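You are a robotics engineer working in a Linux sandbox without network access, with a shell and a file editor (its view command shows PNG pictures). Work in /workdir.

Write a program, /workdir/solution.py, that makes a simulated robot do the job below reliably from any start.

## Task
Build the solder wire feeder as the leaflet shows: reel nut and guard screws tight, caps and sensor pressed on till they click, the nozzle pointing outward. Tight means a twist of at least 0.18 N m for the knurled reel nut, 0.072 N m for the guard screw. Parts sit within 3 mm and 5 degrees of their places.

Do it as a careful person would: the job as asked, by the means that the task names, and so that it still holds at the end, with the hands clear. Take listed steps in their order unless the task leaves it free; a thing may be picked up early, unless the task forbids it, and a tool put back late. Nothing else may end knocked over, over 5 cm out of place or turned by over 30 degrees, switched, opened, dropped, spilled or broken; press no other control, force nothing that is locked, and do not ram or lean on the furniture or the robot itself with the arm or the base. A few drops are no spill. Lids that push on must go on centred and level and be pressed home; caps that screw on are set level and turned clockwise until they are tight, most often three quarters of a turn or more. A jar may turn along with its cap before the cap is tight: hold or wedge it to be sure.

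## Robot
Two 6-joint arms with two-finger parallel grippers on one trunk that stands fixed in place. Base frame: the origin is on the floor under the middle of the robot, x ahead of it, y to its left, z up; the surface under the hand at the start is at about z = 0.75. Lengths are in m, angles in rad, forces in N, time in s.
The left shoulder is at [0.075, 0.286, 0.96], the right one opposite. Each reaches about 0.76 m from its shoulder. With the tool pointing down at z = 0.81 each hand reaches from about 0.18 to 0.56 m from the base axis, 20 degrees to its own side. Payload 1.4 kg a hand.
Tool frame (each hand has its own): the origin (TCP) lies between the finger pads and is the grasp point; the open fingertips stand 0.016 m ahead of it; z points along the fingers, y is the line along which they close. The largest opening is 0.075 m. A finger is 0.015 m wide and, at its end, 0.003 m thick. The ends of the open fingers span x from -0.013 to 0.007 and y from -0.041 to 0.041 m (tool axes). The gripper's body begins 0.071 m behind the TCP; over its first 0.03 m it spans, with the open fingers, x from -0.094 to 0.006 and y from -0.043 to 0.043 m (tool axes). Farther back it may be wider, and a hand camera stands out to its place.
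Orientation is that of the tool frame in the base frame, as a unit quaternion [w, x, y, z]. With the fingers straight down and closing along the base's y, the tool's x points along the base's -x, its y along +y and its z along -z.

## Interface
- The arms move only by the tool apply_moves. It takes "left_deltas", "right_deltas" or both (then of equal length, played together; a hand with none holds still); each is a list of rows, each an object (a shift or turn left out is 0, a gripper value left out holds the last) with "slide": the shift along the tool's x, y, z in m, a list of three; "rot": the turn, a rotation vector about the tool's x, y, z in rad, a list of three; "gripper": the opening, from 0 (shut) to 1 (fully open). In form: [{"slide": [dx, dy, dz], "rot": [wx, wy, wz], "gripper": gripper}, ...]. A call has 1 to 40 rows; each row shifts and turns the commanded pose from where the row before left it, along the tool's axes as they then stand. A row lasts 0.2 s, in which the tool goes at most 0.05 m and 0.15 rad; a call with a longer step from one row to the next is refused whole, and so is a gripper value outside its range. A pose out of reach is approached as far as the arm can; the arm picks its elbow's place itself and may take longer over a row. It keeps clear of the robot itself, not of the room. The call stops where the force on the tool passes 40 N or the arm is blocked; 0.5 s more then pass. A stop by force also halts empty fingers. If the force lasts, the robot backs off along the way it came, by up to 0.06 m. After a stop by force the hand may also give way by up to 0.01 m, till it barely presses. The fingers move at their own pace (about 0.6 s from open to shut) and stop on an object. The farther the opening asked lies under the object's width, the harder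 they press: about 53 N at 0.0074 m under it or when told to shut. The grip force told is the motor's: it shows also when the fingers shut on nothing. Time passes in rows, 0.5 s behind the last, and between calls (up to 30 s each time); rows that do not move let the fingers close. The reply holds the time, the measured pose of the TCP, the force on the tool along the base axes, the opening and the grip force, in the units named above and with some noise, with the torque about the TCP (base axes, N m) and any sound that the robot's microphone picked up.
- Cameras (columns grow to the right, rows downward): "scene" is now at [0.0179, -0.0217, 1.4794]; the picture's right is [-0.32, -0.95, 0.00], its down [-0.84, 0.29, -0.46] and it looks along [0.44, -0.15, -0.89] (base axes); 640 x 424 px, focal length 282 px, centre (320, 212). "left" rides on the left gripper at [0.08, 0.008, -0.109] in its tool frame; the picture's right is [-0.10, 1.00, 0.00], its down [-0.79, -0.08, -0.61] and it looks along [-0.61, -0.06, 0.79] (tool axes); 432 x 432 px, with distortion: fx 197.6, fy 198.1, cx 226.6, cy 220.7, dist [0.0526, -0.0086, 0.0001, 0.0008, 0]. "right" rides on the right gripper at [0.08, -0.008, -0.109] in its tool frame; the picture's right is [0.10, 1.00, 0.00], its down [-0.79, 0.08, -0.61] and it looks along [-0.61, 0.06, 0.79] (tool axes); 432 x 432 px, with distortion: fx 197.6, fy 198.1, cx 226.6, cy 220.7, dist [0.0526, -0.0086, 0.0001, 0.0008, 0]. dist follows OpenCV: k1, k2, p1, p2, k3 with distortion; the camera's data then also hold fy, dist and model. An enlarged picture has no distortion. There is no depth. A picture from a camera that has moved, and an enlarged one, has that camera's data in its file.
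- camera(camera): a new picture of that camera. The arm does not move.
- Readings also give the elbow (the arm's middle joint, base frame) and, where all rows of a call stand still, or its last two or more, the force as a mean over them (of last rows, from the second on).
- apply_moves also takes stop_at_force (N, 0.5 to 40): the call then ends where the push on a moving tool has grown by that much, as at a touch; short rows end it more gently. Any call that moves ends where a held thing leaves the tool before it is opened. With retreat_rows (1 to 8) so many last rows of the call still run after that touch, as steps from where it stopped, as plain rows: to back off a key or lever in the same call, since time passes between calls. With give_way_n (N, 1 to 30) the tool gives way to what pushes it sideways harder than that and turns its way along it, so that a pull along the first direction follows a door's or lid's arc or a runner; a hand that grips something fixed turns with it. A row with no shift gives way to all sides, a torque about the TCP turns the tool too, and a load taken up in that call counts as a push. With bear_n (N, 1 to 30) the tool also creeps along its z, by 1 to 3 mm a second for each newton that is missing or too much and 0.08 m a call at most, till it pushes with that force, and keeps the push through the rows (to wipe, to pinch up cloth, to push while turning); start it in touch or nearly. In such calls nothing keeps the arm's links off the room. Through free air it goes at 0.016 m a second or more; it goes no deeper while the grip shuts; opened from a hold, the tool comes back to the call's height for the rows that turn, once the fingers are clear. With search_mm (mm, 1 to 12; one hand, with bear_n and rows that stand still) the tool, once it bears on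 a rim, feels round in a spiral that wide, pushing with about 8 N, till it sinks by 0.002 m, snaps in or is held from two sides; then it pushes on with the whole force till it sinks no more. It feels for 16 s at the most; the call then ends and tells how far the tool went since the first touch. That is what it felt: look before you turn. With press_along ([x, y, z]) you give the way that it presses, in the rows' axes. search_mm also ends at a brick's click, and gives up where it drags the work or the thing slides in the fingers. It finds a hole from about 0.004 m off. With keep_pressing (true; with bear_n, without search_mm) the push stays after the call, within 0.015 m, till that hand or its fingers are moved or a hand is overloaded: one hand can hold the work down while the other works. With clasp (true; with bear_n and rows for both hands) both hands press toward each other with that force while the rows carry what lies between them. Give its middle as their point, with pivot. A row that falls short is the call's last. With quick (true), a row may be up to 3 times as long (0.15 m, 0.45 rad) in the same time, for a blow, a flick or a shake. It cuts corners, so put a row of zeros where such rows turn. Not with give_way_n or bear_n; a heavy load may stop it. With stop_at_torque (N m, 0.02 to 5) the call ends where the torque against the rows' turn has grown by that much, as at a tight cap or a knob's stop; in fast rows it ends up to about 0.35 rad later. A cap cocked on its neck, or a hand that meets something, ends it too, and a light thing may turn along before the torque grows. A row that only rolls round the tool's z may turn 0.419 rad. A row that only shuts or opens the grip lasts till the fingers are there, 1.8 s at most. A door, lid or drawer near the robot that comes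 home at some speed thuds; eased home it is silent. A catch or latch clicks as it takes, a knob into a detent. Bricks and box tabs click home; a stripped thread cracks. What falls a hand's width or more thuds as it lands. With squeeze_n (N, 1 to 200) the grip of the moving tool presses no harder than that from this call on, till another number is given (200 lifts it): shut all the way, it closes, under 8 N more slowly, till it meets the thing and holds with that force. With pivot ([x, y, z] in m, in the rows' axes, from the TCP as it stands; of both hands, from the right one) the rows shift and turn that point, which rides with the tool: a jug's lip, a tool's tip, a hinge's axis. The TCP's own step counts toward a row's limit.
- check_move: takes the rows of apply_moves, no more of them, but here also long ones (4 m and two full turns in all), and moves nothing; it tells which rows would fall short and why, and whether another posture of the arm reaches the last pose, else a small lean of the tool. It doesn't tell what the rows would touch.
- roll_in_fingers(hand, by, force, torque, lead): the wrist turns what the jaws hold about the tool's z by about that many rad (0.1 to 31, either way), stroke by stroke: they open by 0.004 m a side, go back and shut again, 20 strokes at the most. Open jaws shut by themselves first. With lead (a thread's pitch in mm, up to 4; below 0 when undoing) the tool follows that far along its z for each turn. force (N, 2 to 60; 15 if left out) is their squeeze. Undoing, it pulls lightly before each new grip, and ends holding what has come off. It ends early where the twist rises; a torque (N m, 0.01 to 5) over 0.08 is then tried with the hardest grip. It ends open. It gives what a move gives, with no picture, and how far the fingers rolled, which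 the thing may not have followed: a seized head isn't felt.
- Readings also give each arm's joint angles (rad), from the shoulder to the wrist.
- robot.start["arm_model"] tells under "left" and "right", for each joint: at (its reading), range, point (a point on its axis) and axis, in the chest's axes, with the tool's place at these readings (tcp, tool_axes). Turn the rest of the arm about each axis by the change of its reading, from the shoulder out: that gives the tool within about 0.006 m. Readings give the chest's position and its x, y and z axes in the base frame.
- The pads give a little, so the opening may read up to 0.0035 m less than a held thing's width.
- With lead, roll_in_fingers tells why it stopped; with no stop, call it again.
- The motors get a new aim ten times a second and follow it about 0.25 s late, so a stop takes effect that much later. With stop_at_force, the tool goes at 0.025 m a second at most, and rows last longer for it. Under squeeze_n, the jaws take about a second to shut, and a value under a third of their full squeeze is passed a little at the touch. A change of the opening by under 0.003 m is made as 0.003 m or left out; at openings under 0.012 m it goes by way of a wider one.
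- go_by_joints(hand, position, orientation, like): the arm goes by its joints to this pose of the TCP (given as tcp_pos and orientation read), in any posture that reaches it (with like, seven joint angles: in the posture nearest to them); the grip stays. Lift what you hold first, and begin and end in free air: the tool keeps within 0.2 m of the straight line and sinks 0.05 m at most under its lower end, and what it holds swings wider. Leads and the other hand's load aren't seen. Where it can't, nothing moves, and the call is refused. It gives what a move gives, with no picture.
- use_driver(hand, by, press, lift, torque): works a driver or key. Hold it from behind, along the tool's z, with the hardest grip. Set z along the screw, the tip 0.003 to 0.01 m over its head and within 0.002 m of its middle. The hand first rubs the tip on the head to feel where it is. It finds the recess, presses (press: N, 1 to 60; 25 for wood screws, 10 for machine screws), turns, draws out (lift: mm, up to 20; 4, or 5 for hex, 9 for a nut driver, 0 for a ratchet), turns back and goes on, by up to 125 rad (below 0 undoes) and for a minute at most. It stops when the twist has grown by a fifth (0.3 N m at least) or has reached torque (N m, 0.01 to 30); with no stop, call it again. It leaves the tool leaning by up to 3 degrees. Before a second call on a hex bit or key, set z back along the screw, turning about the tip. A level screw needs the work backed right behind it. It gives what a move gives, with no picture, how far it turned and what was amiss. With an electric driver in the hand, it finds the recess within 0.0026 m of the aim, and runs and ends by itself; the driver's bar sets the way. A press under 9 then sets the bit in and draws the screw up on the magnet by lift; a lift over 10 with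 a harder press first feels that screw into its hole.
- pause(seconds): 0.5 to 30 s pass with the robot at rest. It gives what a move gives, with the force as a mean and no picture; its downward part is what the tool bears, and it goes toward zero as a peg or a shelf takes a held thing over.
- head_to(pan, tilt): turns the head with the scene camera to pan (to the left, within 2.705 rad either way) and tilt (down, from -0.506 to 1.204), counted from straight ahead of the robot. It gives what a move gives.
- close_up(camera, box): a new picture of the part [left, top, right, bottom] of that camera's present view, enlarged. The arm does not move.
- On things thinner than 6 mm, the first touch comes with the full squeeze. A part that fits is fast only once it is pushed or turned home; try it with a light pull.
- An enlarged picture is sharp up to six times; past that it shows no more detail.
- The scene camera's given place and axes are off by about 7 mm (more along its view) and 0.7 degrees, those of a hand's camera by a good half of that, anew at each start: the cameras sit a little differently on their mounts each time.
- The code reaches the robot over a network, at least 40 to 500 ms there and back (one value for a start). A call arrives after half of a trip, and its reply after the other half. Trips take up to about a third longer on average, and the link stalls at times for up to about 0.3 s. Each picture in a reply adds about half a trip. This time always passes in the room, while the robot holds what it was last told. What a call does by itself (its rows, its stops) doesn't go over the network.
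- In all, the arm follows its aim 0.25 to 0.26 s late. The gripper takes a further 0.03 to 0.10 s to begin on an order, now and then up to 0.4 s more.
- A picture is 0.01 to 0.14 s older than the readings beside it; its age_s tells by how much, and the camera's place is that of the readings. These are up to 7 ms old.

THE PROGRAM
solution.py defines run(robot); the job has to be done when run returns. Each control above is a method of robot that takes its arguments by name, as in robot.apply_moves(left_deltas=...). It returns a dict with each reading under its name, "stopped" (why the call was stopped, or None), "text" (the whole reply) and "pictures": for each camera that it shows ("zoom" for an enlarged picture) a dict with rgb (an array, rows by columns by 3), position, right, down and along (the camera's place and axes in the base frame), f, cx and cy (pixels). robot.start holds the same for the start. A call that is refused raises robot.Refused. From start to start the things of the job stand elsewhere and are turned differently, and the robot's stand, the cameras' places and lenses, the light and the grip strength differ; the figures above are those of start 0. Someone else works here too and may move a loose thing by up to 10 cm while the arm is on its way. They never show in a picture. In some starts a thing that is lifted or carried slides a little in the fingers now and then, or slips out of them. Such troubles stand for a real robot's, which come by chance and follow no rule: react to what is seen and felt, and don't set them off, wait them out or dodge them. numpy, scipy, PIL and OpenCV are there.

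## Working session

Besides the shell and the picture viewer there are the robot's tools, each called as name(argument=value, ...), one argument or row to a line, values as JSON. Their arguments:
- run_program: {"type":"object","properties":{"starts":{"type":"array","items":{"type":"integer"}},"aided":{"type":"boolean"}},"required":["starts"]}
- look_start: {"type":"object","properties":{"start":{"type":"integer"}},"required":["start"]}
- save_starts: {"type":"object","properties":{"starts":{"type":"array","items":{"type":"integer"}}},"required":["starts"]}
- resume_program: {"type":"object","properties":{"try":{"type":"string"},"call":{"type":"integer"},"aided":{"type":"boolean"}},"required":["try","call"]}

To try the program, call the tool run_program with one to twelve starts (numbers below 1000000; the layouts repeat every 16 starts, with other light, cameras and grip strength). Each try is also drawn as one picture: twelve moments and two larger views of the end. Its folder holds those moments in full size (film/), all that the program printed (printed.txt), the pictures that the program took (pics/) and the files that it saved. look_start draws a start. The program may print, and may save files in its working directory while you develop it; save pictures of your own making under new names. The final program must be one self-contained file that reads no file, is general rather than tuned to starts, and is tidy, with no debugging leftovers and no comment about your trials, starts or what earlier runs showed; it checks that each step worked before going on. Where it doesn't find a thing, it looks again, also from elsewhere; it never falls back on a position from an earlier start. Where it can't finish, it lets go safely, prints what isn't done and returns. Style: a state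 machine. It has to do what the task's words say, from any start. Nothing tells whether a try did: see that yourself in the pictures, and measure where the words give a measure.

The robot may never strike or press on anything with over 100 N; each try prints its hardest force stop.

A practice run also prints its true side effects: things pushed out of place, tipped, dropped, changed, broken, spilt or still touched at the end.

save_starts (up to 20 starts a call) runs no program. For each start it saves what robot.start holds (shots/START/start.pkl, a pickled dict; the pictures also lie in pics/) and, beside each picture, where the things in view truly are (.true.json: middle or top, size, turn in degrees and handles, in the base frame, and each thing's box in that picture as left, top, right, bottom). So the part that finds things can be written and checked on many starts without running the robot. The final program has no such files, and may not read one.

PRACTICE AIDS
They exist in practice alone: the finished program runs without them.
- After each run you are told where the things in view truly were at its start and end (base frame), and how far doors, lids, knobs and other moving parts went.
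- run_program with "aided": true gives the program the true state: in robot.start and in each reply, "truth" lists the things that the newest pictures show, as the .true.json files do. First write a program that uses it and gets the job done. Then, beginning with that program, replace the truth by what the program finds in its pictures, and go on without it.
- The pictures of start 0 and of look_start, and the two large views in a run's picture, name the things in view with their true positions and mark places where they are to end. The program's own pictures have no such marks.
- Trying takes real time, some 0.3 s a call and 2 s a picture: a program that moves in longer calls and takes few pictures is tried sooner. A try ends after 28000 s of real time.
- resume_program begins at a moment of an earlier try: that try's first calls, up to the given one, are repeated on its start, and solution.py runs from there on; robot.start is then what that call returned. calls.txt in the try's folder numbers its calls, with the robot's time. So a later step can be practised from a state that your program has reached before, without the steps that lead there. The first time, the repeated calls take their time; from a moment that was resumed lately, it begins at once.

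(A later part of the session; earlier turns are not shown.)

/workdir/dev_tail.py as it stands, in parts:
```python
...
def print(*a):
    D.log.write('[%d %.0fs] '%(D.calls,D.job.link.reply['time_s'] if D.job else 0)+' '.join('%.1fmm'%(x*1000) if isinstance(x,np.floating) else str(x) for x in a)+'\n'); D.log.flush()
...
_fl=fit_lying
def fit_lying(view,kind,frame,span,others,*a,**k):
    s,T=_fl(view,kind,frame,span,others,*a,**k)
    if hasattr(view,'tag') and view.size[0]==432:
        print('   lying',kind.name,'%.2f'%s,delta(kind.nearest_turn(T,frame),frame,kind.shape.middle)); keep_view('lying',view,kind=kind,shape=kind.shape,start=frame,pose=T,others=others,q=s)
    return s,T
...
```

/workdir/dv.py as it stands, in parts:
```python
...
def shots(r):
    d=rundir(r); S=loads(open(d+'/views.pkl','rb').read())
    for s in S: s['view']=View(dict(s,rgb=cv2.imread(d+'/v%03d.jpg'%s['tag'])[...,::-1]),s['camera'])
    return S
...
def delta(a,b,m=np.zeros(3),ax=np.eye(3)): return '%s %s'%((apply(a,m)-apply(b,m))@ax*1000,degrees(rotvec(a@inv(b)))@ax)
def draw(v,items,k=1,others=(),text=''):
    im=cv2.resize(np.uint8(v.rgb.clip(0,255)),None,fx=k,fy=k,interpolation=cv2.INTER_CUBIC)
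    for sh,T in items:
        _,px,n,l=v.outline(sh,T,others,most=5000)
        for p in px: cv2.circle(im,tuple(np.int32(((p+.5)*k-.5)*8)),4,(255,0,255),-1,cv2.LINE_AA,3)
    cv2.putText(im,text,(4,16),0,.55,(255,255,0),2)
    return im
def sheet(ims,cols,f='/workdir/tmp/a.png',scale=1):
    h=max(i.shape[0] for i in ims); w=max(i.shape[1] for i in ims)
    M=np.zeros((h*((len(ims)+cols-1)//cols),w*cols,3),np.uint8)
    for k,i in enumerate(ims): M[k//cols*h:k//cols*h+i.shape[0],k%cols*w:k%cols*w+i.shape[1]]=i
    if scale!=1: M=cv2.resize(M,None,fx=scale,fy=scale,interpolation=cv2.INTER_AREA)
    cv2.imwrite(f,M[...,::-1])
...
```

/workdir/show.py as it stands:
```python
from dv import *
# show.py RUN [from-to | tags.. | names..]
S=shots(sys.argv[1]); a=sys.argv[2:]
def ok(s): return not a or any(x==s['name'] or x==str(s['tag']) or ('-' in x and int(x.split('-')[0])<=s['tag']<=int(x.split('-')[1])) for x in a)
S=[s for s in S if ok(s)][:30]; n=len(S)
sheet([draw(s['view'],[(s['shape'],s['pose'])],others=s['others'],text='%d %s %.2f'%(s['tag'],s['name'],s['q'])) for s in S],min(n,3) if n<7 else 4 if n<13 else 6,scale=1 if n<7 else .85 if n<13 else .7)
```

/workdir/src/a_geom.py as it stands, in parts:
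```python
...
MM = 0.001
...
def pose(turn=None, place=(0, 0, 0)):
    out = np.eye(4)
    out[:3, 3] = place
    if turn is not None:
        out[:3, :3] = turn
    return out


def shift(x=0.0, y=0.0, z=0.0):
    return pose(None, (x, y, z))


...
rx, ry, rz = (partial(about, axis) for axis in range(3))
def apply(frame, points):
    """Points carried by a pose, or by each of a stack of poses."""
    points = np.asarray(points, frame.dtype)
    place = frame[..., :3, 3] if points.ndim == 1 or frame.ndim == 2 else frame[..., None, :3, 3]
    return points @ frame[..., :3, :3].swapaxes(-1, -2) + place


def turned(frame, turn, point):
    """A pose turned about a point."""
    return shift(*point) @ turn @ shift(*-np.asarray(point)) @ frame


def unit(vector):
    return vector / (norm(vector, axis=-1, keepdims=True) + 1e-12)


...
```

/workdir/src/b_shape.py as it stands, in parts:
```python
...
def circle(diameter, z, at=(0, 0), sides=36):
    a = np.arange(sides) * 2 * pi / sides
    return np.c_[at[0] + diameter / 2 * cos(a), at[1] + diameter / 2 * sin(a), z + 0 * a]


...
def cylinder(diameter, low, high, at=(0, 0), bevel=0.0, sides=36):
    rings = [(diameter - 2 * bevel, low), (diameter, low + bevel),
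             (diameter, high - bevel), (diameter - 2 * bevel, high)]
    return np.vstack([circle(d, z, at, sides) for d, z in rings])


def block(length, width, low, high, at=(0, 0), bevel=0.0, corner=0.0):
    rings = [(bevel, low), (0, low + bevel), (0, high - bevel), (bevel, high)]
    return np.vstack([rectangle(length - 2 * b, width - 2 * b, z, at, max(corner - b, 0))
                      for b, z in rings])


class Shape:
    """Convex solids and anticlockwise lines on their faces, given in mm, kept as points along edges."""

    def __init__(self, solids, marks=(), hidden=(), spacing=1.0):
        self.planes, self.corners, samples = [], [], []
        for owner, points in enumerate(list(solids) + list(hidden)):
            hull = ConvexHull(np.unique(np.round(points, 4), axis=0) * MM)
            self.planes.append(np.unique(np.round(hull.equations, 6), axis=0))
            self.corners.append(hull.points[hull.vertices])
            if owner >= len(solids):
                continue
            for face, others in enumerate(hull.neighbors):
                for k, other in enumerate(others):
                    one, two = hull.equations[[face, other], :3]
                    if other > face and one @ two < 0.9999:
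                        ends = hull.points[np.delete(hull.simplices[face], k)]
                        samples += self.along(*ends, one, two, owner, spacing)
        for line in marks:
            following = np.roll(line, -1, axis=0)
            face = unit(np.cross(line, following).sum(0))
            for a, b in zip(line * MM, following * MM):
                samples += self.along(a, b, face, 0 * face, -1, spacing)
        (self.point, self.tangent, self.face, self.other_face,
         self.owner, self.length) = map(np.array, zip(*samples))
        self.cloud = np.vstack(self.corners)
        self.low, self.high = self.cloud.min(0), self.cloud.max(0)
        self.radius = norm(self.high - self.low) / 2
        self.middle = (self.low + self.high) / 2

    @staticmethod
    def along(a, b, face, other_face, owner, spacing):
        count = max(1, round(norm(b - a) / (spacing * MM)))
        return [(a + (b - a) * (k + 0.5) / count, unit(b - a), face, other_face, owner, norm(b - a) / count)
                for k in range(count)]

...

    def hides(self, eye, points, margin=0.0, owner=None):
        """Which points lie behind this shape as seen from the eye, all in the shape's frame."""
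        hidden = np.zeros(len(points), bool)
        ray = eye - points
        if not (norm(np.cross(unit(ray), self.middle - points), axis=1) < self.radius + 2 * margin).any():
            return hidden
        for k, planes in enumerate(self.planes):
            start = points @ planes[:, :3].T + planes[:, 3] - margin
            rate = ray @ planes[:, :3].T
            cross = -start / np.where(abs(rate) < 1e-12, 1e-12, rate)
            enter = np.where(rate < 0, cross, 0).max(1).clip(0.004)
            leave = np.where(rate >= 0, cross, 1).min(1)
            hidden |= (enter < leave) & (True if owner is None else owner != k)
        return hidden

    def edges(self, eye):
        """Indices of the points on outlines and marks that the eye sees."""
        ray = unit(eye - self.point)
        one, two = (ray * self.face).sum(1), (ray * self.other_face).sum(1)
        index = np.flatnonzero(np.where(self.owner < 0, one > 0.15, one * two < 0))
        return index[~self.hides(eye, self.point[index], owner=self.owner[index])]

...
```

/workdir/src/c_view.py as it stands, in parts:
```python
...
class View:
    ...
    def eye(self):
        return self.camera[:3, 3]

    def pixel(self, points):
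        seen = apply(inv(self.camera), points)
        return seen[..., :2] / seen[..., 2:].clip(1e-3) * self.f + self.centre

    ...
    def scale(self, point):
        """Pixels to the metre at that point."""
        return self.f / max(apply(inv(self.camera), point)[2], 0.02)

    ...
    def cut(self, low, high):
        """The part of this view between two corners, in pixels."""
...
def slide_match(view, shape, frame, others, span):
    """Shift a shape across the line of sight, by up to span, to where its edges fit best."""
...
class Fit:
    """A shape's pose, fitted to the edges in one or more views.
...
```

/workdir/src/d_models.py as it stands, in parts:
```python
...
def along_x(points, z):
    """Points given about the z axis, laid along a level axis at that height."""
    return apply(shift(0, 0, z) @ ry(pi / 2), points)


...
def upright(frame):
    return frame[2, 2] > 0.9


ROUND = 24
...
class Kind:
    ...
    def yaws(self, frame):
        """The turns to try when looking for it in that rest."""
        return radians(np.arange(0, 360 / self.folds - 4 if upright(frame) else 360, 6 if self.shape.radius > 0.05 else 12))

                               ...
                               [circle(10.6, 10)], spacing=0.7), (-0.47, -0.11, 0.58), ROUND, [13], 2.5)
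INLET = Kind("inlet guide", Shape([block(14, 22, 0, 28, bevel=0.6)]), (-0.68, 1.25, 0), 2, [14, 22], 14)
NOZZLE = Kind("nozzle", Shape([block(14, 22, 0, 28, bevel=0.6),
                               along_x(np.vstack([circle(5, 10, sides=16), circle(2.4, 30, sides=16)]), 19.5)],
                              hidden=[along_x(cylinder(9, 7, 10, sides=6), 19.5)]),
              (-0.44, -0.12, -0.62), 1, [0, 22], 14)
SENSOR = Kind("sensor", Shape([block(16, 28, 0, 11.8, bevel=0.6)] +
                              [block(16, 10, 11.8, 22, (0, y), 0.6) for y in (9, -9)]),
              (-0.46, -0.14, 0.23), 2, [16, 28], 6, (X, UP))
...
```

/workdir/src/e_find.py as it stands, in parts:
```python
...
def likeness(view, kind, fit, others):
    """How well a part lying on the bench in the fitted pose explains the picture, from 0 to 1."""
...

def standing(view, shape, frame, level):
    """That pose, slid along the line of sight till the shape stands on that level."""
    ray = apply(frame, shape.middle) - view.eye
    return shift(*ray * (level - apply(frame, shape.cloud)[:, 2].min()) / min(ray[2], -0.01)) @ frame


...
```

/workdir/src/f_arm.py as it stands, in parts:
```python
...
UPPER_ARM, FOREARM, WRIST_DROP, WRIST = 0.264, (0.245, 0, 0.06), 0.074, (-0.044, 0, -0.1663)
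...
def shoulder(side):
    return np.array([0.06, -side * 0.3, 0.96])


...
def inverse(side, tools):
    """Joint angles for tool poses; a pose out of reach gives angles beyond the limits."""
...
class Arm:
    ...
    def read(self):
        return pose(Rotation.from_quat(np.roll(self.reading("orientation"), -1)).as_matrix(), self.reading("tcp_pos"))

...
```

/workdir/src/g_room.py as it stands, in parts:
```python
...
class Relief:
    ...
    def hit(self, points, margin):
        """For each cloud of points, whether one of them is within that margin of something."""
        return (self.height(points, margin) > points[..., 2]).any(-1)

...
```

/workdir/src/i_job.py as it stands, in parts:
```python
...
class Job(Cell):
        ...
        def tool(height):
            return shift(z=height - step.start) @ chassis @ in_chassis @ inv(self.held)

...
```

View /workdir/runs/003_start1/pics/003_zoom.png

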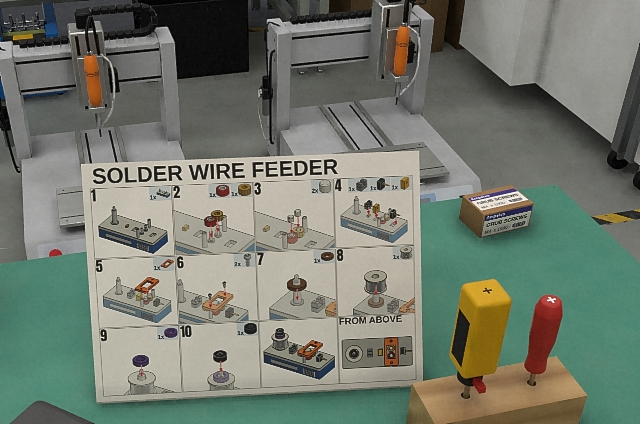

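```bash
cd /workdir; ls runs/004_start1/pics runs/005_start1/pics runs/013_start13; cut -c1-170 runs/013_start13/log.txt | sed -n 1,140p
```

```text
runs/004_start1/pics:
000_left.json
000_left.png
000_right.json
000_right.png
000_scene.json
000_scene.png
002_zoom.json
002_zoom.png
003_zoom.json
003_zoom.png
004_zoom.json
004_zoom.png
005_zoom.json
005_zoom.png
006_zoom.json
006_zoom.png
007_zoom.json
007_zoom.png

runs/005_start1/pics:
000_left.json
000_left.png
000_right.json
000_right.png
000_scene.json
000_scene.png
066_right.json
066_right.png
067_zoom.json
067_zoom.png
069_right.json
069_right.png
070_zoom.json
070_zoom.png
072_right.json
072_right.png
073_zoom.json
073_zoom.png
076_right.json
076_right.png
077_zoom.json
077_zoom.png

runs/013_start13:
calls.txt
film
film.png
log.txt
pics
printed.txt
solution.py
states.pkl
v018.jpg
v020.jpg
v023.jpg
v026.jpg
v028.jpg
v030.jpg
v033.jpg
v040.jpg
v041.jpg
v050.jpg
v052.jpg
v054.jpg
v063.jpg
v064.jpg
v073.jpg
v075.jpg
v083.jpg
v084.jpg
v096.jpg
v098.jpg
v104.jpg
v105.jpg
v117.jpg
v119.jpg
v134.jpg
v144.jpg
v152.jpg
v160.jpg
v182.jpg
views.pkl
[0 0s] BEGIN 
[1 4s]    apply_moves {} -> None left joints allow a turn about the tool's z of: [1.571, -2.793] | right joints allow a turn about the tool's z of: [2.793, -1.571]
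[3 5s]    drift [ 0.4 -0.3  0.1] [-0.1  0.  -0. ]
[5 5s]    drift [-0.2 -0.4 -0.3] [ 0.  0. -0.]
[6 5s] FIND_FIXTURES 
[17 25s]    apply_moves {} -> None right joints allow a turn about the tool's z of: [1.92, -2.269]
[18 25s]    drift [-0.2 -0.3 -0.3] [-0.1 -0.1  0. ]
[18 25s]    chassis right 0.91 2340 [-4.8  2.6 -1.5] [-1.9 -1.2  1.8]
[19 33s]    apply_moves {} -> None right joints allow a turn about the tool's z of: [4.014, -0.175]
[20 33s]    drift [-1.4 -2.  -0.2] [0.  0.2 0.1]
[20 33s]    chassis right 0.93 2095 [-0.3 -0.8 -0.2] [-0.   0.4  0.1]
[21 44s]    apply_moves {} -> None right joints allow a turn about the tool's z of: [0.698, -3.491]
[22 46s]    apply_moves {} -> None right joints allow a turn about the tool's z of: [0.0, -4.189]
[23 46s]    drift [ 1.5 -1.3  0. ] [-0.2 -0.1 -0.2]
[23 46s]    chassis right 0.88 2388 [0.6 1.3 0.7] [0.4 0.5 0.2]
[24 52s]    apply_moves {} -> None right joints allow a turn about the tool's z of: [2.793, -1.571]
[25 56s]    apply_moves {} -> None left joints allow a turn about the tool's z of: [2.793, -1.396]
[26 56s]    drift [ 0.  -0.4 -0.5] [-0.  -0.1  0. ]
[26 56s]    chassis left 0.87 2296 [ 0.5 -1.5 -0.5] [-2.9  1.3  1. ]
[27 62s]    apply_moves {} -> None left joints allow a turn about the tool's z of: [0.698, -3.491]
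[28 62s]    drift [ 1.1 -0.7 -0. ] [-0.2  0.1  0. ]
[28 62s]    chassis left 0.93 2025 [ 0.3  1.3 -0. ] [ 0.5  0.9 -0.3]
[29 66s]    apply_moves {} -> None left joints allow a turn about the tool's z of: [1.745, -2.443]
[30 66s]    drift [ 0.6 -0.6 -0.1] [-0.2  0.  -0.1]
[30 66s]    chassis left 0.88 2497 [-0.4 -0.2  0.8] [ 0.2  0.1 -0.1]
[30 66s] TAKE_STOCK 
[30 66s]    stock 13 
[30 66s] CHOOSE 
[30 66s] PICK pinch roller [ 248.1 -191.8  748.7] cost 0.1 right tilt 0>0 mount
[31 84s]    apply_moves {} -> None left joints allow a turn about the tool's z of: [1.571, -2.793]
[32 88s]    apply_moves {} -> None right joints allow a turn about the tool's z of: [2.443, -1.222]
[33 88s]    drift [-1.  -0.5 -0.5] [-0.1  0.1  0. ]
[33 88s]    lying pinch roller 0.88 [-1.1  1.3  0.5] [-0.3  0.5 -0. ]
[34 90s]    apply_moves {} -> None right joints allow a turn about the tool's z of: [2.443, -1.222]
[34 90s]    settle 1 True [-0.1 -1.   0.3] [-0.2  0.3  0. ]
[35 90s]    apply_moves {} -> None right joints allow a turn about the tool's z of: [2.443, -1.222]
[36 92s]    apply_moves {} -> None right joints allow a turn about the tool's z of: [2.443, -1.222]
[36 92s]    settle 2 True [ 0.4  0.1 -0.3] [-0.1 -0.1  0. ]
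[37 93s]    apply_moves {} -> None right joints allow a turn about the tool's z of: [2.443, -1.222]
[38 94s]    apply_moves {} -> None right joints allow a turn about the tool's z of: [2.443, -1.396]
[38 94s] MOUNT 
[39 98s]    apply_moves {} -> None right joints allow a turn about the tool's z of: [1.745, -2.443]
[40 98s]    drift [-0.5  0.  -0.2] [0.1 0.  0.1]
[40 98s]    held pinch roller 0.89 w22.6 [-1.2  0.1 -0.4] [ 0.1  1.  -0.1]
[41 98s]    chassis right 0.90 1842 [-0.6 -0.1 -0.3] [-0.  -0.3 -0.1]
[42 101s]    apply_moves {} -> None right joints allow a turn about the tool's z of: [1.745, -2.443]
[43 102s]    apply_moves {} -> None right joints allow a turn about the tool's z of: [1.745, -2.443]
[44 103s]    apply_moves {} -> None right joints allow a turn about the tool's z of: [1.745, -2.443]
[45 104s]    apply_moves {} -> None right joints allow a turn about the tool's z of: [1.745, -2.443]
[45 104s]    settle 4 True [1.  0.  0.1] [ 0.2 -0.2 -0.2]
[46 106s]    apply_moves {} -> None right joints allow a turn about the tool's z of: [1.745, -2.443]
[46 106s] entry 0.8mm
[47 107s]    apply_moves {} -> None right joints allow a turn about the tool's z of: [1.745, -2.443]
[47 107s] seat 1.7mm
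[48 108s]    apply_moves {} -> None right joints allow a turn about the tool's z of: [1.745, -2.443]
[49 110s]    apply_moves {} -> None right joints allow a turn about the tool's z of: [1.745, -2.443]
[49 110s] CHECK 
[50 110s]    drift [ 0.3 -0.2 -0.1] [-0.  -0.1  0. ]
[50 110s]    seated 0.97 [-0.2  1.4  0.3] [-0.1 -0.6  0.6]
[50 110s] CHOOSE 
[50 110s] PICK drive roller [ 489.4 -183.9  747.8] cost 0.2 right tilt 10>10 mount
[51 115s]    apply_moves {} -> None right joints allow a turn about the tool's z of: [3.491, -0.698]
[52 115s]    drift [-1.7 -1.4 -0. ] [-0.   0.1 -0. ]
[52 115s]    lying drive roller 0.91 [-1.5  4.2  0.4] [-0.2 -0.3 14.9]
[52 115s] CHOOSE 
[52 115s] PICK drive roller [ 487.9 -179.7  748.2] cost 0.2 right tilt 10>10 mount
[53 122s]    apply_moves {} -> None right joints allow a turn about the tool's z of: [0.524, -3.665]
[54 122s]    drift [ 0.8 -1.1  0.1] [-0.1 -0.  -0. ]
[54 122s]    lying drive roller 0.88 [ 1.4 -6.  -0.3] [ 0.5  0.3 -0.4]
[55 124s]    apply_moves {} -> None right joints allow a turn about the tool's z of: [0.524, -3.665]
[56 125s]    apply_moves {} -> None right joints allow a turn about the tool's z of: [0.524, -3.665]
[56 125s]    settle 2 True [1.3 0.4 0.2] [-0.1 -0.6  0. ]
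[57 126s]    apply_moves {} -> None right joints allow a turn about the tool's z of: [0.524, -3.665]
[58 128s]    apply_moves {} -> None right joints allow a turn about the tool's z of: [0.524, -3.665]
[59 128s]    apply_moves {} -> None right joints allow a turn about the tool's z of: [0.524, -3.665]
[59 128s]    settle 3 True [-0.7  0.9  0.2] [-0.1  0.2  0. ]
[60 130s]    apply_moves {} -> None right joints allow a turn about the tool's z of: [0.524, -3.665]
[61 131s]    apply_moves {} -> None right joints allow a turn about the tool's z of: [0.524, -3.665]
[61 131s] MOUNT 
[62 135s]    apply_moves {} -> None right joints allow a turn about the tool's z of: [1.745, -2.443]
[63 135s]    held drive roller 0.97 w22.6 [ 3.6  0.1 -1.3] [-0.   0.4 -0.5]
[64 135s]    chassis right 0.91 1898 [ 0.2  1.1 -0.1] [ 0.1 -0.2  0. ]
[65 139s]    apply_moves {} -> None right joints allow a turn about the tool's z of: [1.745, -2.443]
[66 140s]    apply_moves {} -> None right joints allow a turn about the tool's z of: [1.745, -2.443]
[67 141s]    apply_moves {} -> None right joints allow a turn about the tool's z of: [1.745, -2.443]
[68 142s]    apply_moves {} -> None right joints allow a turn about the tool's z of: [1.745, -2.443]
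[68 142s]    settle 4 True [-1.1 -0.3 -1.3] [-0.1  0.4  0.1]
[69 143s]    apply_moves {} -> None right joints allow a turn about the tool's z of: [1.745, -2.443]
[69 143s] entry 2.8mm
[70 145s]    apply_moves {} -> None right joints allow a turn about the tool's z of: [1.745, -2.443]
[70 145s] seat 3.0mm
[71 146s]    apply_moves {} -> None right joints allow a turn about the tool's z of: [1.745, -2.443]
[72 147s]    apply_moves {} -> None right joints allow a turn about the tool's z of: [1.745, -2.443]
[72 147s] CHECK 
[73 147s]    seated 0.91 [ 1.4  0.  -0.4] [ 0.1  0.5 -1. ]
[73 147s] CHOOSE 
[73 147s] PICK roller cap [ 361.5 -314.5  749. ] cost 0.3 right tilt 0>0 mount
[74 151s]    apply_moves {} -> None right joints allow a turn about the tool's z of: [1.222, -3.142]
[75 151s]    drift [ 1.2 -0.8 -0.2] [-0.2 -0.   0.1]
[75 151s]    lying roller cap 0.88 [-1.6 -0.5  1. ] [-0.2  0.1  0. ]
[76 153s]    apply_moves {} -> None right joints allow a turn about the tool's z of: [1.047, -3.142]
[77 154s]    apply_moves {} -> None right joints allow a turn about the tool's z of: [1.047, -3.142]
[77 154s]    settle 2 True [ 0.5  1.2 -1.1] [-0.1 -0.  -0.2]
[78 155s]    apply_moves {} -> None right joints allow a turn about the tool's z of: [1.222, -3.142]
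[79 156s]    apply_moves {} -> None right joints allow a turn about the tool's z of: [1.222, -3.142]
[79 156s]    settle 2 True [-0.2 -0.2 -0.5] [ 0.  -0.1 -0.1]
[80 158s]    apply_moves {} -> None right joints allow a turn about the tool's z of: [1.222, -3.142]
[81 159s]    apply_moves {} -> None right joints allow a turn about the tool's z of: [1.222, -3.142]
[81 159s] MOUNT 
[82 163s]    apply_moves {} -> None right joints allow a turn about the tool's z of: [2.094, -2.094]
[83 163s]    drift [-0.4  0.  -0.8] [-0.1  0.1  0. ]
[83 163s]    held roller cap 0.81 w11.7 [1.3 0.  0.3] [0.1 0.5 0. ]
[84 163s]    chassis right 0.92 1664 [-0.5  0.5 -0.8] [-0.1 -0.4  0.1]
[85 166s]    apply_moves {} -> None right joints allow a turn about the tool's z of: [2.094, -2.094]
[86 168s]    apply_moves {} -> None right joints allow a turn about the tool's z of: [2.094, -2.094]
[87 169s]    apply_moves {} -> None right joints allow a turn about the tool's z of: [2.094, -2.094]
[88 170s]    apply_moves {} -> None right joints allow a turn about the tool's z of: [2.094, -2.269]
[88 170s]    settle 4 True [ 0.3  0.3 -0.1] [ 0.1 -0.1  0.1]
[89 171s]    apply_moves {} -> None right joints allow a turn about the tool's z of: [2.094, -2.269]
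[89 171s] entry 3.1mm
[90 172s]    apply_moves {} -> None right joints allow a turn about the tool's z of: [2.094, -2.269]
[90 172s] seat 4.2mm
[91 174s]    apply_moves {'bear_n': 12, 'press_along': [0.014523111104725603, -0.0011411997613654191, 0.9998938828230447]} -> None right joints allow a turn about the too
[91 174s] press 12 0.7mm  0.483, 0.0, 1.84, 0.794, 1.602, 0.072]
right_elbow: [0.1971, -0.2611, 1.194]
right joints allow a turn about the tool's z of: [2.094, -2.269]
chest position: [0.0, 0.0001, 0.96]
chest axes: [[1.0, 0.0, 0.0001], [0.0, 1.0, -0.0001], [-0.0001, 0.0001, 1.0]]
head pan, tilt: [-0.201, 0.948]
heard: snap
[92 175s]    apply_moves {'bear_n': 20, 'press_along': [0.014504021698766507, -0.0011345839592586994, 0.9998941674366348]} -> None right joints allow a turn about the too
[92 175s] press 20 -0.4mm 0.279, 0.485, 0.0, 1.841, 0.792, 1.602, 0.072]
right_elbow: [0.1981, -0.2599, 1.1928]
right joints allow a turn about the tool's z of: [2.094, -2.094]
chest position: [-0.0001, 0.0001, 0.96]
chest axes: [[1.0, 0.0, 0.0002], [0.0, 1.0, -0.0002], [-0.0002, 0.0002, 1.0]]
head pan, tilt: [-0.201, 0.948]
[93 177s]    apply_moves {'bear_n': 30, 'press_along': [0.01252751800825993, -0.0012689774763006297, 0.9999207223518859]} -> None right joints allow a turn about the tool
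[93 177s] press 30 -2.3mm : [0.279, 0.49, 0.0, 1.843, 0.794, 1.602, 0.072]
right_elbow: [0.1991, -0.26, 1.1929]
```

```bash
cd /workdir; export OMP_NUM_THREADS=1 OPENBLAS_NUM_THREADS=1; grep -E '^\[' runs/013_start13/log.txt | grep -v 'apply_moves\|drift' | cut -c1-150 | tail -42; python show.py 013 134 144 152 160 182; python - <<'E'
import pickle
print(list(pickle.load(open('/workdir/runs/013_start13/states.pkl','rb'))))
E
```

```text
[116 207s] CHECK 
[117 207s]    seated 0.93 [-0.8  0.6  1.4] [-0.1  0.4  1.5]
[117 207s] CHOOSE 
[117 207s] PICK sensor [334.  203.8 756.7] cost 3.5 right tilt 44>-30 stage [260.  70.]
[119 215s]    lying sensor 0.24 [ 5.3 25.1  1.6] [ 0.   0.3 -1.1]
[119 215s] SURVEY 
[131 227s] TAKE_STOCK 
[131 227s]    stock 9 
[131 227s] CHOOSE 
[131 227s] PICK sensor [333.9 203.8 757. ] cost 3.5 right tilt 44>-30 stage [310.  -0.]
[134 251s]    lying sensor 0.38 [1.4 5.8 3.6] [-0.1 -0.1 -2.1]
[135 253s]    settle 1 True [-0.4 -0.  -0.4] [-0.1  0.   0.4]
[138 257s]    settle 3 False [-1.2  2.1  1.7] [0.5 0.2 0.1]
[140 259s] CHOOSE 
[140 259s] PICK sensor [335.7 209.4 760.6] cost 3.5 left tilt -30>44 stage [290. -70.]
[144 274s]    lying sensor 0.89 [-2.3 -3.5 -2.9] [0.1 0.4 0.4]
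[146 278s]    settle 2 True [ 0.9 -0.7 -0.2] [ 0.  -0.1 -0.3]
[148 280s]    settle 2 True [ 0.4 -0.3  0.5] [ 0.  -0.  -0.1]
[150 282s] STAGE 
[152 287s]    held sensor 0.81 w27.1 [-0.3  0.   0.3] [0.3 1.2 0.1]
[154 290s]    settle 2 False [ 2.   2.3 26.3] [ 1.6  0.9 -0.3]
[157 294s] CHOOSE 
[157 294s] PICK sensor [290.  -70.  749.6] cost 0.0 right tilt 0>0 mount
[160 307s]    lying sensor 0.10 [-3.5  8.2  0. ] [ -0.    0.1 -87.3]
[160 307s] SURVEY 
[171 314s] TAKE_STOCK 
[171 314s]    stock 9 
[171 314s] CHOOSE 
[171 314s] PICK sensor [287.  -58.3 757.2] cost 3.5 left tilt 44>-30 stage [270.  60.]
[172 333s] CHOOSE 
[172 333s] PICK sensor [287.  -58.3 757.2] cost 3.7 right tilt 44>-30 stage [310.  -0.]
[174 344s] CHOOSE 
[174 344s] PICK sensor [287.  -58.3 757.2] cost 5.0 left tilt 44>-30 stage [270.  60.]
[176 355s] CHOOSE 
[176 355s] PICK sensor [287.  -58.3 757.2] cost 5.2 right tilt 44>-30 stage [310.  -0.]
[178 364s] CHOOSE 
[178 364s] PICK sensor [287.  -58.3 757.2] cost 6.0 right tilt 0>0 stage [295.5 -79.5]
[179 366s] CHOOSE 
[179 366s] PICK sensor [287.  -58.3 757.2] cost 6.1 left tilt 10>10 stage [295.5 -79.5]
[182 376s]    lying sensor 0.69 [-1.5 -0.5  0.2] [-102.2 -147.4   -0.1]
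[182 376s] CHOOSE 
[182 376s] Traceback (most recent call last):
[(0, 'begin'), (6, 'find_fixtures'), (30, 'choose'), (30, 'pick'), (38, 'mount'), (49, 'check'), (50, 'choose'), (50, 'pick'), (52, 'choose'), (52, 'pick'), (61, 'mount'), (72, 'check'), (73, 'choose'), (73, 'pick'), (81, 'mount'), (95, 'check'), (96, 'choose'), (96, 'pick'), (102, 'mount'), (116, 'check'), (117, 'choose'), (117, 'pick'), (119, 'survey'), (131, 'choose'), (131, 'pick'), (140, 'choose'), (140, 'pick'), (150, 'stage'), (157, 'choose'), (157, 'pick'), (160, 'survey'), (171, 'choose'), (171, 'pick'), (172, 'choose'), (172, 'pick'), (174, 'choose'), (174, 'pick'), (176, 'choose'), (176, 'pick'), (178, 'choose'), (178, 'pick'), (179, 'choose'), (179, 'pick'), (182, 'choose')]
```

View /workdir/tmp/a.png

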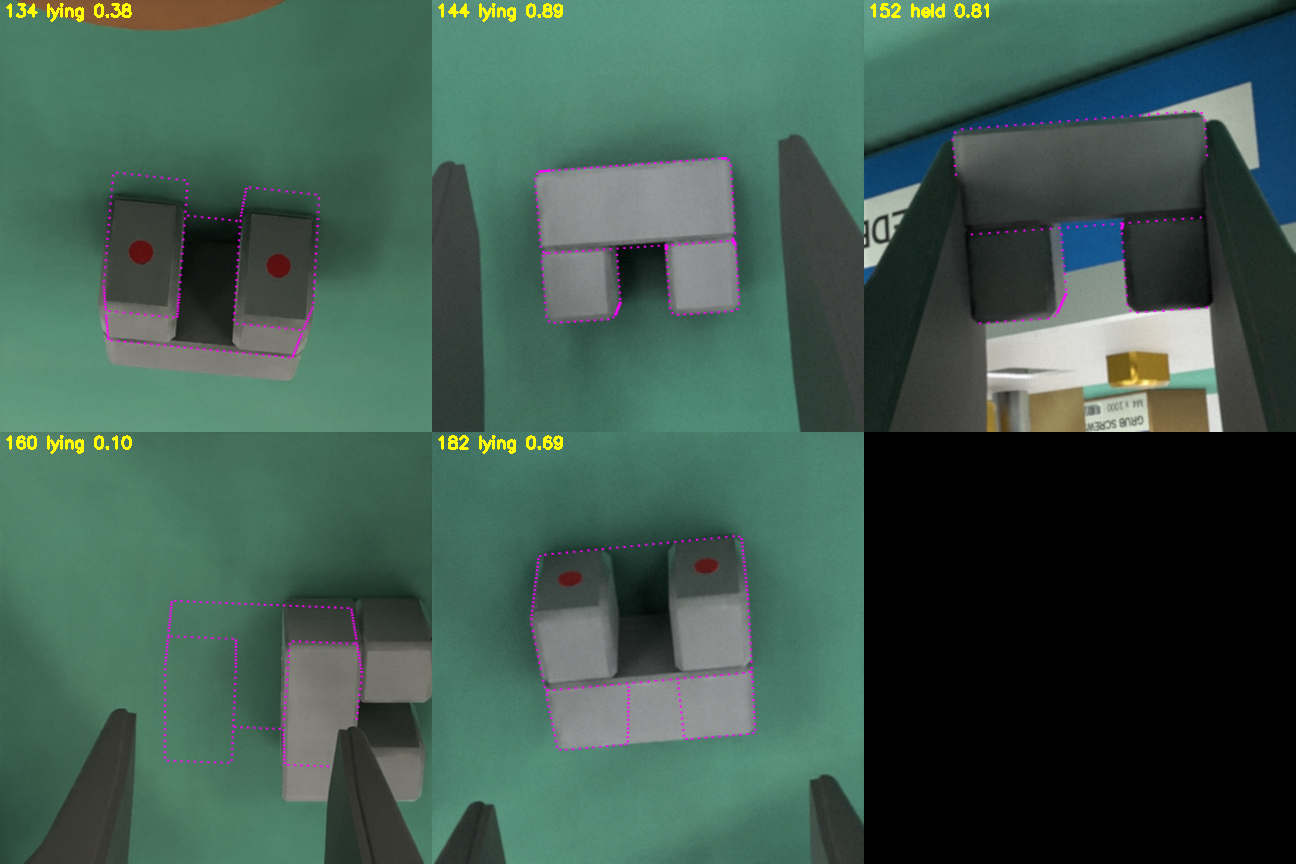

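```bash
cd /workdir; export OMP_NUM_THREADS=1 OPENBLAS_NUM_THREADS=1; python - <<'E'
import re
def sub(f,a,b,n=1):
    s=open(f).read(); assert s.count(a)>=1,(f,a); open(f,'w').write(s.replace(a,b) if n==0 else s.replace(a,b,n))
open('ed.py','w').write('''def sub(f,a,b):
    f='/workdir/src/'+f+'.py' if '.' not in f else f
    s=open(f).read(); assert s.count(a)==1,(f,s.count(a),a); open(f,'w').write(s.replace(a,b))
def between(f,a,b,new):
    f='/workdir/src/'+f+'.py' if '.' not in f else f
    s=open(f).read(); assert s.count(a)==1,(f,s.count(a),a); i=s.index(a); j=len(s) if b is None else s.index(b,i+len(a)); open(f,'w').write(s[:i]+new+s[j:])
''')
from ed import *
sub('b_shape','''    """Convex solids and anticlockwise lines on their faces, given in mm, kept as points along edges."""

    def __init__(self, solids, marks=(), hidden=(), spacing=1.0):''','''    """Convex solids and anticlockwise lines on their faces, given in mm, kept as points along edges.

    The first few solids may be bevelled boxes, whose edges show between two faces as well."""

    def __init__(self, solids, marks=(), hidden=(), spacing=1.0, boxes=0):''')
sub('b_shape','''samples += self.along(*ends, one, two, owner, spacing)
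''','''samples += self.along(*ends, one, two, owner, spacing)
            for i, one, two in product(range(3 * (owner < boxes)), (1, -1), (1, -1)):
                way, one, two = np.roll(np.eye(3), i, axis=1) * [[1], [one], [two]]
                half = np.ptp(points, axis=0) / 2 - 0.3
                a, b = (points.mean(0) + half * (one + two + end * way) for end in (1, -1))
                samples += self.along(a * MM, b * MM, one, two, owner, spacing, True)
''')
sub('b_shape','''self.along(a, b, face, 0 * face, -1, spacing)''','''self.along(a, b, face, face, -1, spacing, True)''')
sub('b_shape','''         self.owner, self.length) = map''','''         self.owner, self.length, self.inner) = map''')
between('b_shape','    def along(a, b','    def hides','''    def along(a, b, face, other_face, owner, spacing, inner=False):
        count = max(1, round(norm(b - a) / (spacing * MM)))
        return [(a + (b - a) * (k + 0.5) / count, unit(b - a), face, other_face, owner, norm(b - a) / count, inner)
                for k in range(count)]

    def keep(self, chosen):
        for name in ("point", "tangent", "face", "other_face", "owner", "length", "inner"):
            setattr(self, name, getattr(self, name)[chosen])

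''')
sub('b_shape','np.where(self.owner < 0, one > 0.15, one * two < 0)','np.where(self.inner, np.minimum(one, two) > 0.15, one * two < 0)')
sub('d_models','Shape([block(14, 22, 0, 28, bevel=0.6)])','Shape([block(14, 22, 0, 28, bevel=0.6)], boxes=1)')
sub('d_models','hidden=[along_x(cylinder(9, 7, 10, sides=6), 19.5)]),','hidden=[along_x(cylinder(9, 7, 10, sides=6), 19.5)], boxes=1),')
sub('d_models','''0.6) for y in (9, -9)]),''','''0.6) for y in (9, -9)],
                              [circle(3.2, 22.01, (0, y)) for y in (9, -9)], boxes=3),''')
between('e_find','def fit_lying','def standing','''def fit_lying(view, kind, frame, span, others, height_doubt=0.003):
    """A part near that pose on the bench, at whatever turn: its likeness and pose."""
    middle, level = apply(frame, kind.shape.middle), apply(frame, kind.shape.cloud)[:, 2].min()
    half = (kind.shape.radius + span + 0.008) * view.scale(middle)
    view = view.cut(view.pixel(middle) - half, view.pixel(middle) + half)
    matches = [slide_match(view, kind.shape, turned(frame, rz(yaw), middle), others, span) for yaw in kind.yaws(frame)]
    likeliest = [match for match, _ in sorted(matches, key=lambda one: -one[1])[:3]]
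    leeway = (0.01, 0.01, height_doubt, 0.008, 0.008, 1e-4 if kind.folds == ROUND and upright(frame) else 0.2)
    reach, fits = np.clip(1.5 * MM * view.scale(middle), 3, 10), []
    for guess in [standing(view, kind.shape, match, level) for match in likeliest] + [likeliest[0], matches[0][0]]:
        start, _ = slide_match(view, kind.shape, guess, others, 0.002)
        expected = standing(view, kind.shape, start, level)
        rough = Fit([view], kind.shape, start, leeway, others, expected, reach=reach)
        fits.append(Fit([view], kind.shape, rough.pose, leeway, others, expected, reach=4))
    fit = max(fits, key=lambda one: one.quality)
    return likeness(view, kind, fit, others), fit.pose


def fit_held(view, kind, expected, tool, others):
    """A part between the fingers, near where it is expected."""
    leeway = (0.002, 0.0005, 0.002, 0.008, 0.02, 0.05 if kind.folds == 6 else 0.008)
    rough = Fit([view], kind.shape, expected, leeway, others, axes=tool[:3, :3], reach=14)
    return Fit([view], kind.shape, rough.pose, leeway, others, expected, tool[:3, :3], reach=4)


''')
E
cat > t20.py <<'E'
from dv import *
import time
S=shots('013'); ims=[]
for s in S:
    if s['name']=='lying' and s['kind'] is SENSOR:
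        t=time.time(); q,T=fit_lying(s['view'],s['kind'],s['start'],.012,s['others'],height_doubt=.002)
        print(s['tag'],'%.2f -> %.2f'%(s['q'],q),delta(T,s['start'],s['shape'].middle),'%.1fs'%(time.time()-t)); ims.append(draw(s['view'],[(s['shape'],T)],others=s['others'],text='%d %.2f'%(s['tag'],q)))
sheet(ims,3,scale=.8)
E
python t20.py
```

```text
119 0.24 -> 0.55 [1.3  6.65 7.61] [ 0.4   0.43 -0.42] 1.7s
134 0.38 -> 0.56 [1.51 6.44 7.07] [ 0.27  0.17 -0.86] 0.8s
144 0.89 -> 0.89 [-2.28 -3.54 -3.08] [0.12 0.46 0.41] 0.7s
160 0.10 -> 0.09 [-3.51  8.11  0.52] [ 0.04 -0.03 92.97] 0.9s
182 0.69 -> 0.72 [-1.73 -0.38  0.43] [0.01 0.08 0.19] 0.9s
```

View /workdir/tmp/a.png

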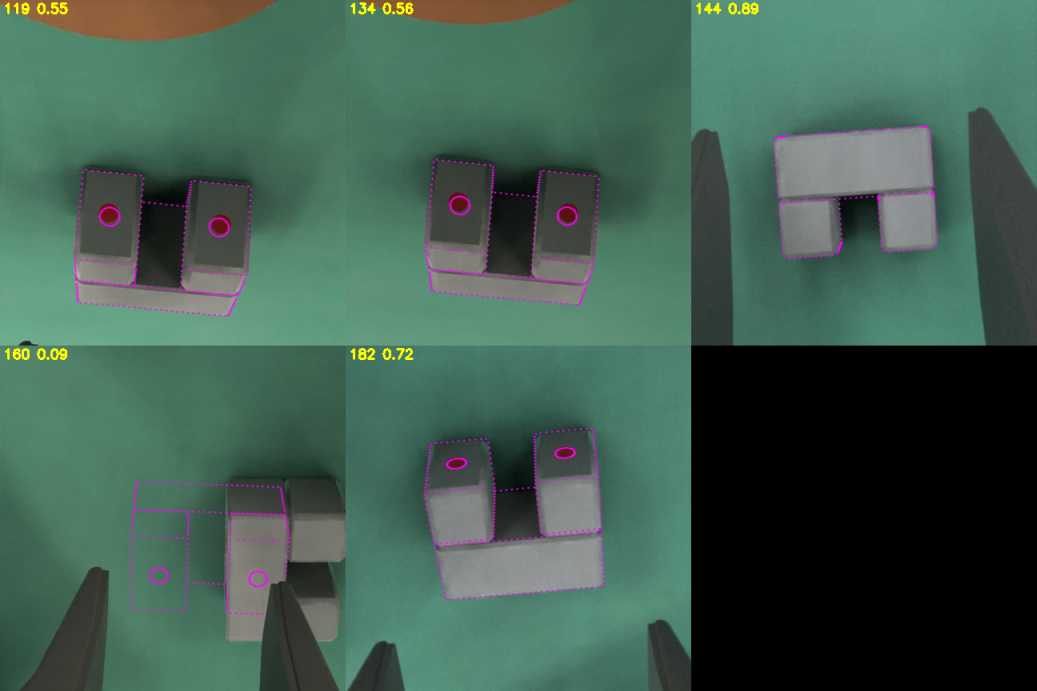

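```bash
cd /workdir; export OMP_NUM_THREADS=1 OPENBLAS_NUM_THREADS=1; cat > t21.py <<'E'
from dv import *
out=pickle.load(open('runs/014_start13/self.pkl','rb'))
from collections import Counter
print(Counter(t.split('\n')[0][:110] for _,t in out).most_common(3))
R=np.array([r for r,_ in out]); ok=np.array(['every row is in reach' in t for _,t in out]); print(ok.sum(),len(ok))
q=inverse(1,R)
def J4(q):
    q=np.moveaxis(q,-1,0); return (shift(*shoulder(1))@rz(q[0])@shift(.02)@ry(q[1])@shift(z=UPPER_ARM)@ry(q[2]-pi/2)@shift(*FOREARM))[...,:3,3]
P={'J4':J4(q)}
for n,p in dict(J5=(-44,0,-166),mot=(-44,0,-125),grip=(-44,0,-85),fin=(-20,0,-35),tcp=(0,0,0),cam=(89,0,-122)).items(): P[n]=apply(R,np.array(p)*MM)
best=[]
for x0 in np.arange(.08,.19,.01):
  for z0 in np.arange(.82,.96,.01):
    D={n:np.hypot((p[:,0]-x0).clip(0),(p[:,2]-z0).clip(0)) for n,p in P.items()}
    D.update({n+'s':np.hypot(norm(p[:,:2]-shoulder(1)[:2],axis=1),(p[:,2]-1.0).clip(0)) for n,p in P.items()})
    r={n:d[ok].min() for n,d in D.items()}; hit={n:(d<r[n]) for n,d in D.items()}
    best.append(((~ok&~np.any(list(hit.values()),0)).sum(),round(x0,2),round(z0,2),{n:(round(v*1000),int(hit[n].sum())) for n,v in r.items()}))
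for b in sorted(best,key=lambda b:b[0])[:6]: print(b)
E
python t21.py
```

```text
[('every row is in reach', 114), ("right hand would fall short: row 1 (row 1: the arm would meet the robot's body; short by 0.008 m and 0.052 rad", 2), ("right hand would fall short: row 1 (row 1: the arm would meet the robot's body; short by 0.007 m and 0.052 rad", 2)]
114 160
(np.int64(18), np.float64(0.16), np.float64(0.87), {'J4': (138, 4), 'J5': (71, 3), 'mot': (45, 2), 'grip': (41, 7), 'fin': (37, 6), 'tcp': (26, 1), 'cam': (9, 12), 'J4s': (134, 2), 'J5s': (158, 6), 'mots': (169, 9), 'grips': (173, 8), 'fins': (150, 4), 'tcps': (131, 0), 'cams': (77, 0)})
(np.int64(18), np.float64(0.17), np.float64(0.87), {'J4': (135, 3), 'J5': (65, 3), 'mot': (36, 1), 'grip': (31, 7), 'fin': (27, 6), 'tcp': (16, 1), 'cam': (9, 12), 'J4s': (134, 2), 'J5s': (158, 6), 'mots': (169, 9), 'grips': (173, 8), 'fins': (150, 4), 'tcps': (131, 0), 'cams': (77, 0)})
(np.int64(18), np.float64(0.18), np.float64(0.87), {'J4': (132, 3), 'J5': (61, 3), 'mot': (27, 1), 'grip': (21, 6), 'fin': (17, 6), 'tcp': (6, 1), 'cam': (4, 13), 'J4s': (134, 2), 'J5s': (158, 6), 'mots': (169, 9), 'grips': (173, 8), 'fins': (150, 4), 'tcps': (131, 0), 'cams': (77, 0)})
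(np.int64(19), np.float64(0.14), np.float64(0.87), {'J4': (147, 4), 'J5': (85, 4), 'mot': (65, 3), 'grip': (61, 9), 'fin': (57, 7), 'tcp': (46, 1), 'cam': (9, 8), 'J4s': (134, 2), 'J5s': (158, 6), 'mots': (169, 9), 'grips': (173, 8), 'fins': (150, 4), 'tcps': (131, 0), 'cams': (77, 0)})
(np.int64(19), np.float64(0.16), np.float64(0.85), {'J4': (157, 3), 'J5': (88, 3), 'mot': (55, 1), 'grip': (41, 3), 'fin': (37, 6), 'tcp': (26, 1), 'cam': (27, 13), 'J4s': (134, 2), 'J5s': (158, 6), 'mots': (169, 9), 'grips': (173, 8), 'fins': (150, 4), 'tcps': (131, 0), 'cams': (77, 0)})
(np.int64(19), np.float64(0.17), np.float64(0.86), {'J4': (145, 3), 'J5': (74, 3), 'mot': (41, 1), 'grip': (31, 4), 'fin': (27, 6), 'tcp': (16, 1), 'cam': (14, 13), 'J4s': (134, 2), 'J5s': (158, 6), 'mots': (169, 9), 'grips': (173, 8), 'fins': (150, 4), 'tcps': (131, 0), 'cams': (77, 0)})
```

```bash
cd /workdir; export OMP_NUM_THREADS=1 OPENBLAS_NUM_THREADS=1; cat > t21.py <<'E'
from dv import *
out=pickle.load(open('runs/014_start13/self.pkl','rb'))
R=np.array([r for r,_ in out]); ok=np.array(['every row is in reach' in t for _,t in out])
rng=np.random.default_rng(0)
def clear(S,x0,z0,rs):
    p=apply(R,S[:,:3]*MM); d=np.hypot((p[...,0]-x0).clip(0),(p[...,2]-z0).clip(0)); d2=norm(p[...,:2]-shoulder(1)[:2],axis=-1)-rs
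    return (np.minimum(d,d2)-S[:,3]*MM).min(1)
S=np.array([(-44,0,-200,100),(-44,0,-130,70),(-75,30,-80,30),(-75,-30,-80,30),(-25,0,-35,45),(89,0,-122,30)],float); x=np.r_[S[:,3],150,870,60]
def loss(x):
    S[:,3]=x[:-3]; c=clear(S,*x[-3:]*MM); return (1/(1+np.exp(np.where(ok,c,-c)/.002))*np.where(ok,1,3)).sum()
b=loss(x)
for i in range(6000):
    y=x+rng.normal(0,4,len(x))*(rng.random(len(x))<.3); l=loss(y)
    if l<b: b,x=l,y
loss(x); c=clear(S,*x[-3:]*MM); print(x,b)
for m in (0,.005,.01,.02): print(m,'false accept',(~ok&(c>m)).sum(),'false reject',(ok&(c<m)).sum())
for r,cc,(_,t) in zip(R,c,out):
    if 'every' not in t and cc>0: print(r[:3,3]*1000,round(cc*1000),degrees(inverse(1,r)),t[43:150])
E
python t21.py
```

```text
[ 90.49 101.57  29.66  12.84  50.92   6.92 165.15 870.08  50.94] 16.168711006486745
0 false accept 0 false reject 13
0.005 false accept 0 false reject 21
0.01 false accept 0 false reject 28
0.02 false accept 0 false reject 47
```

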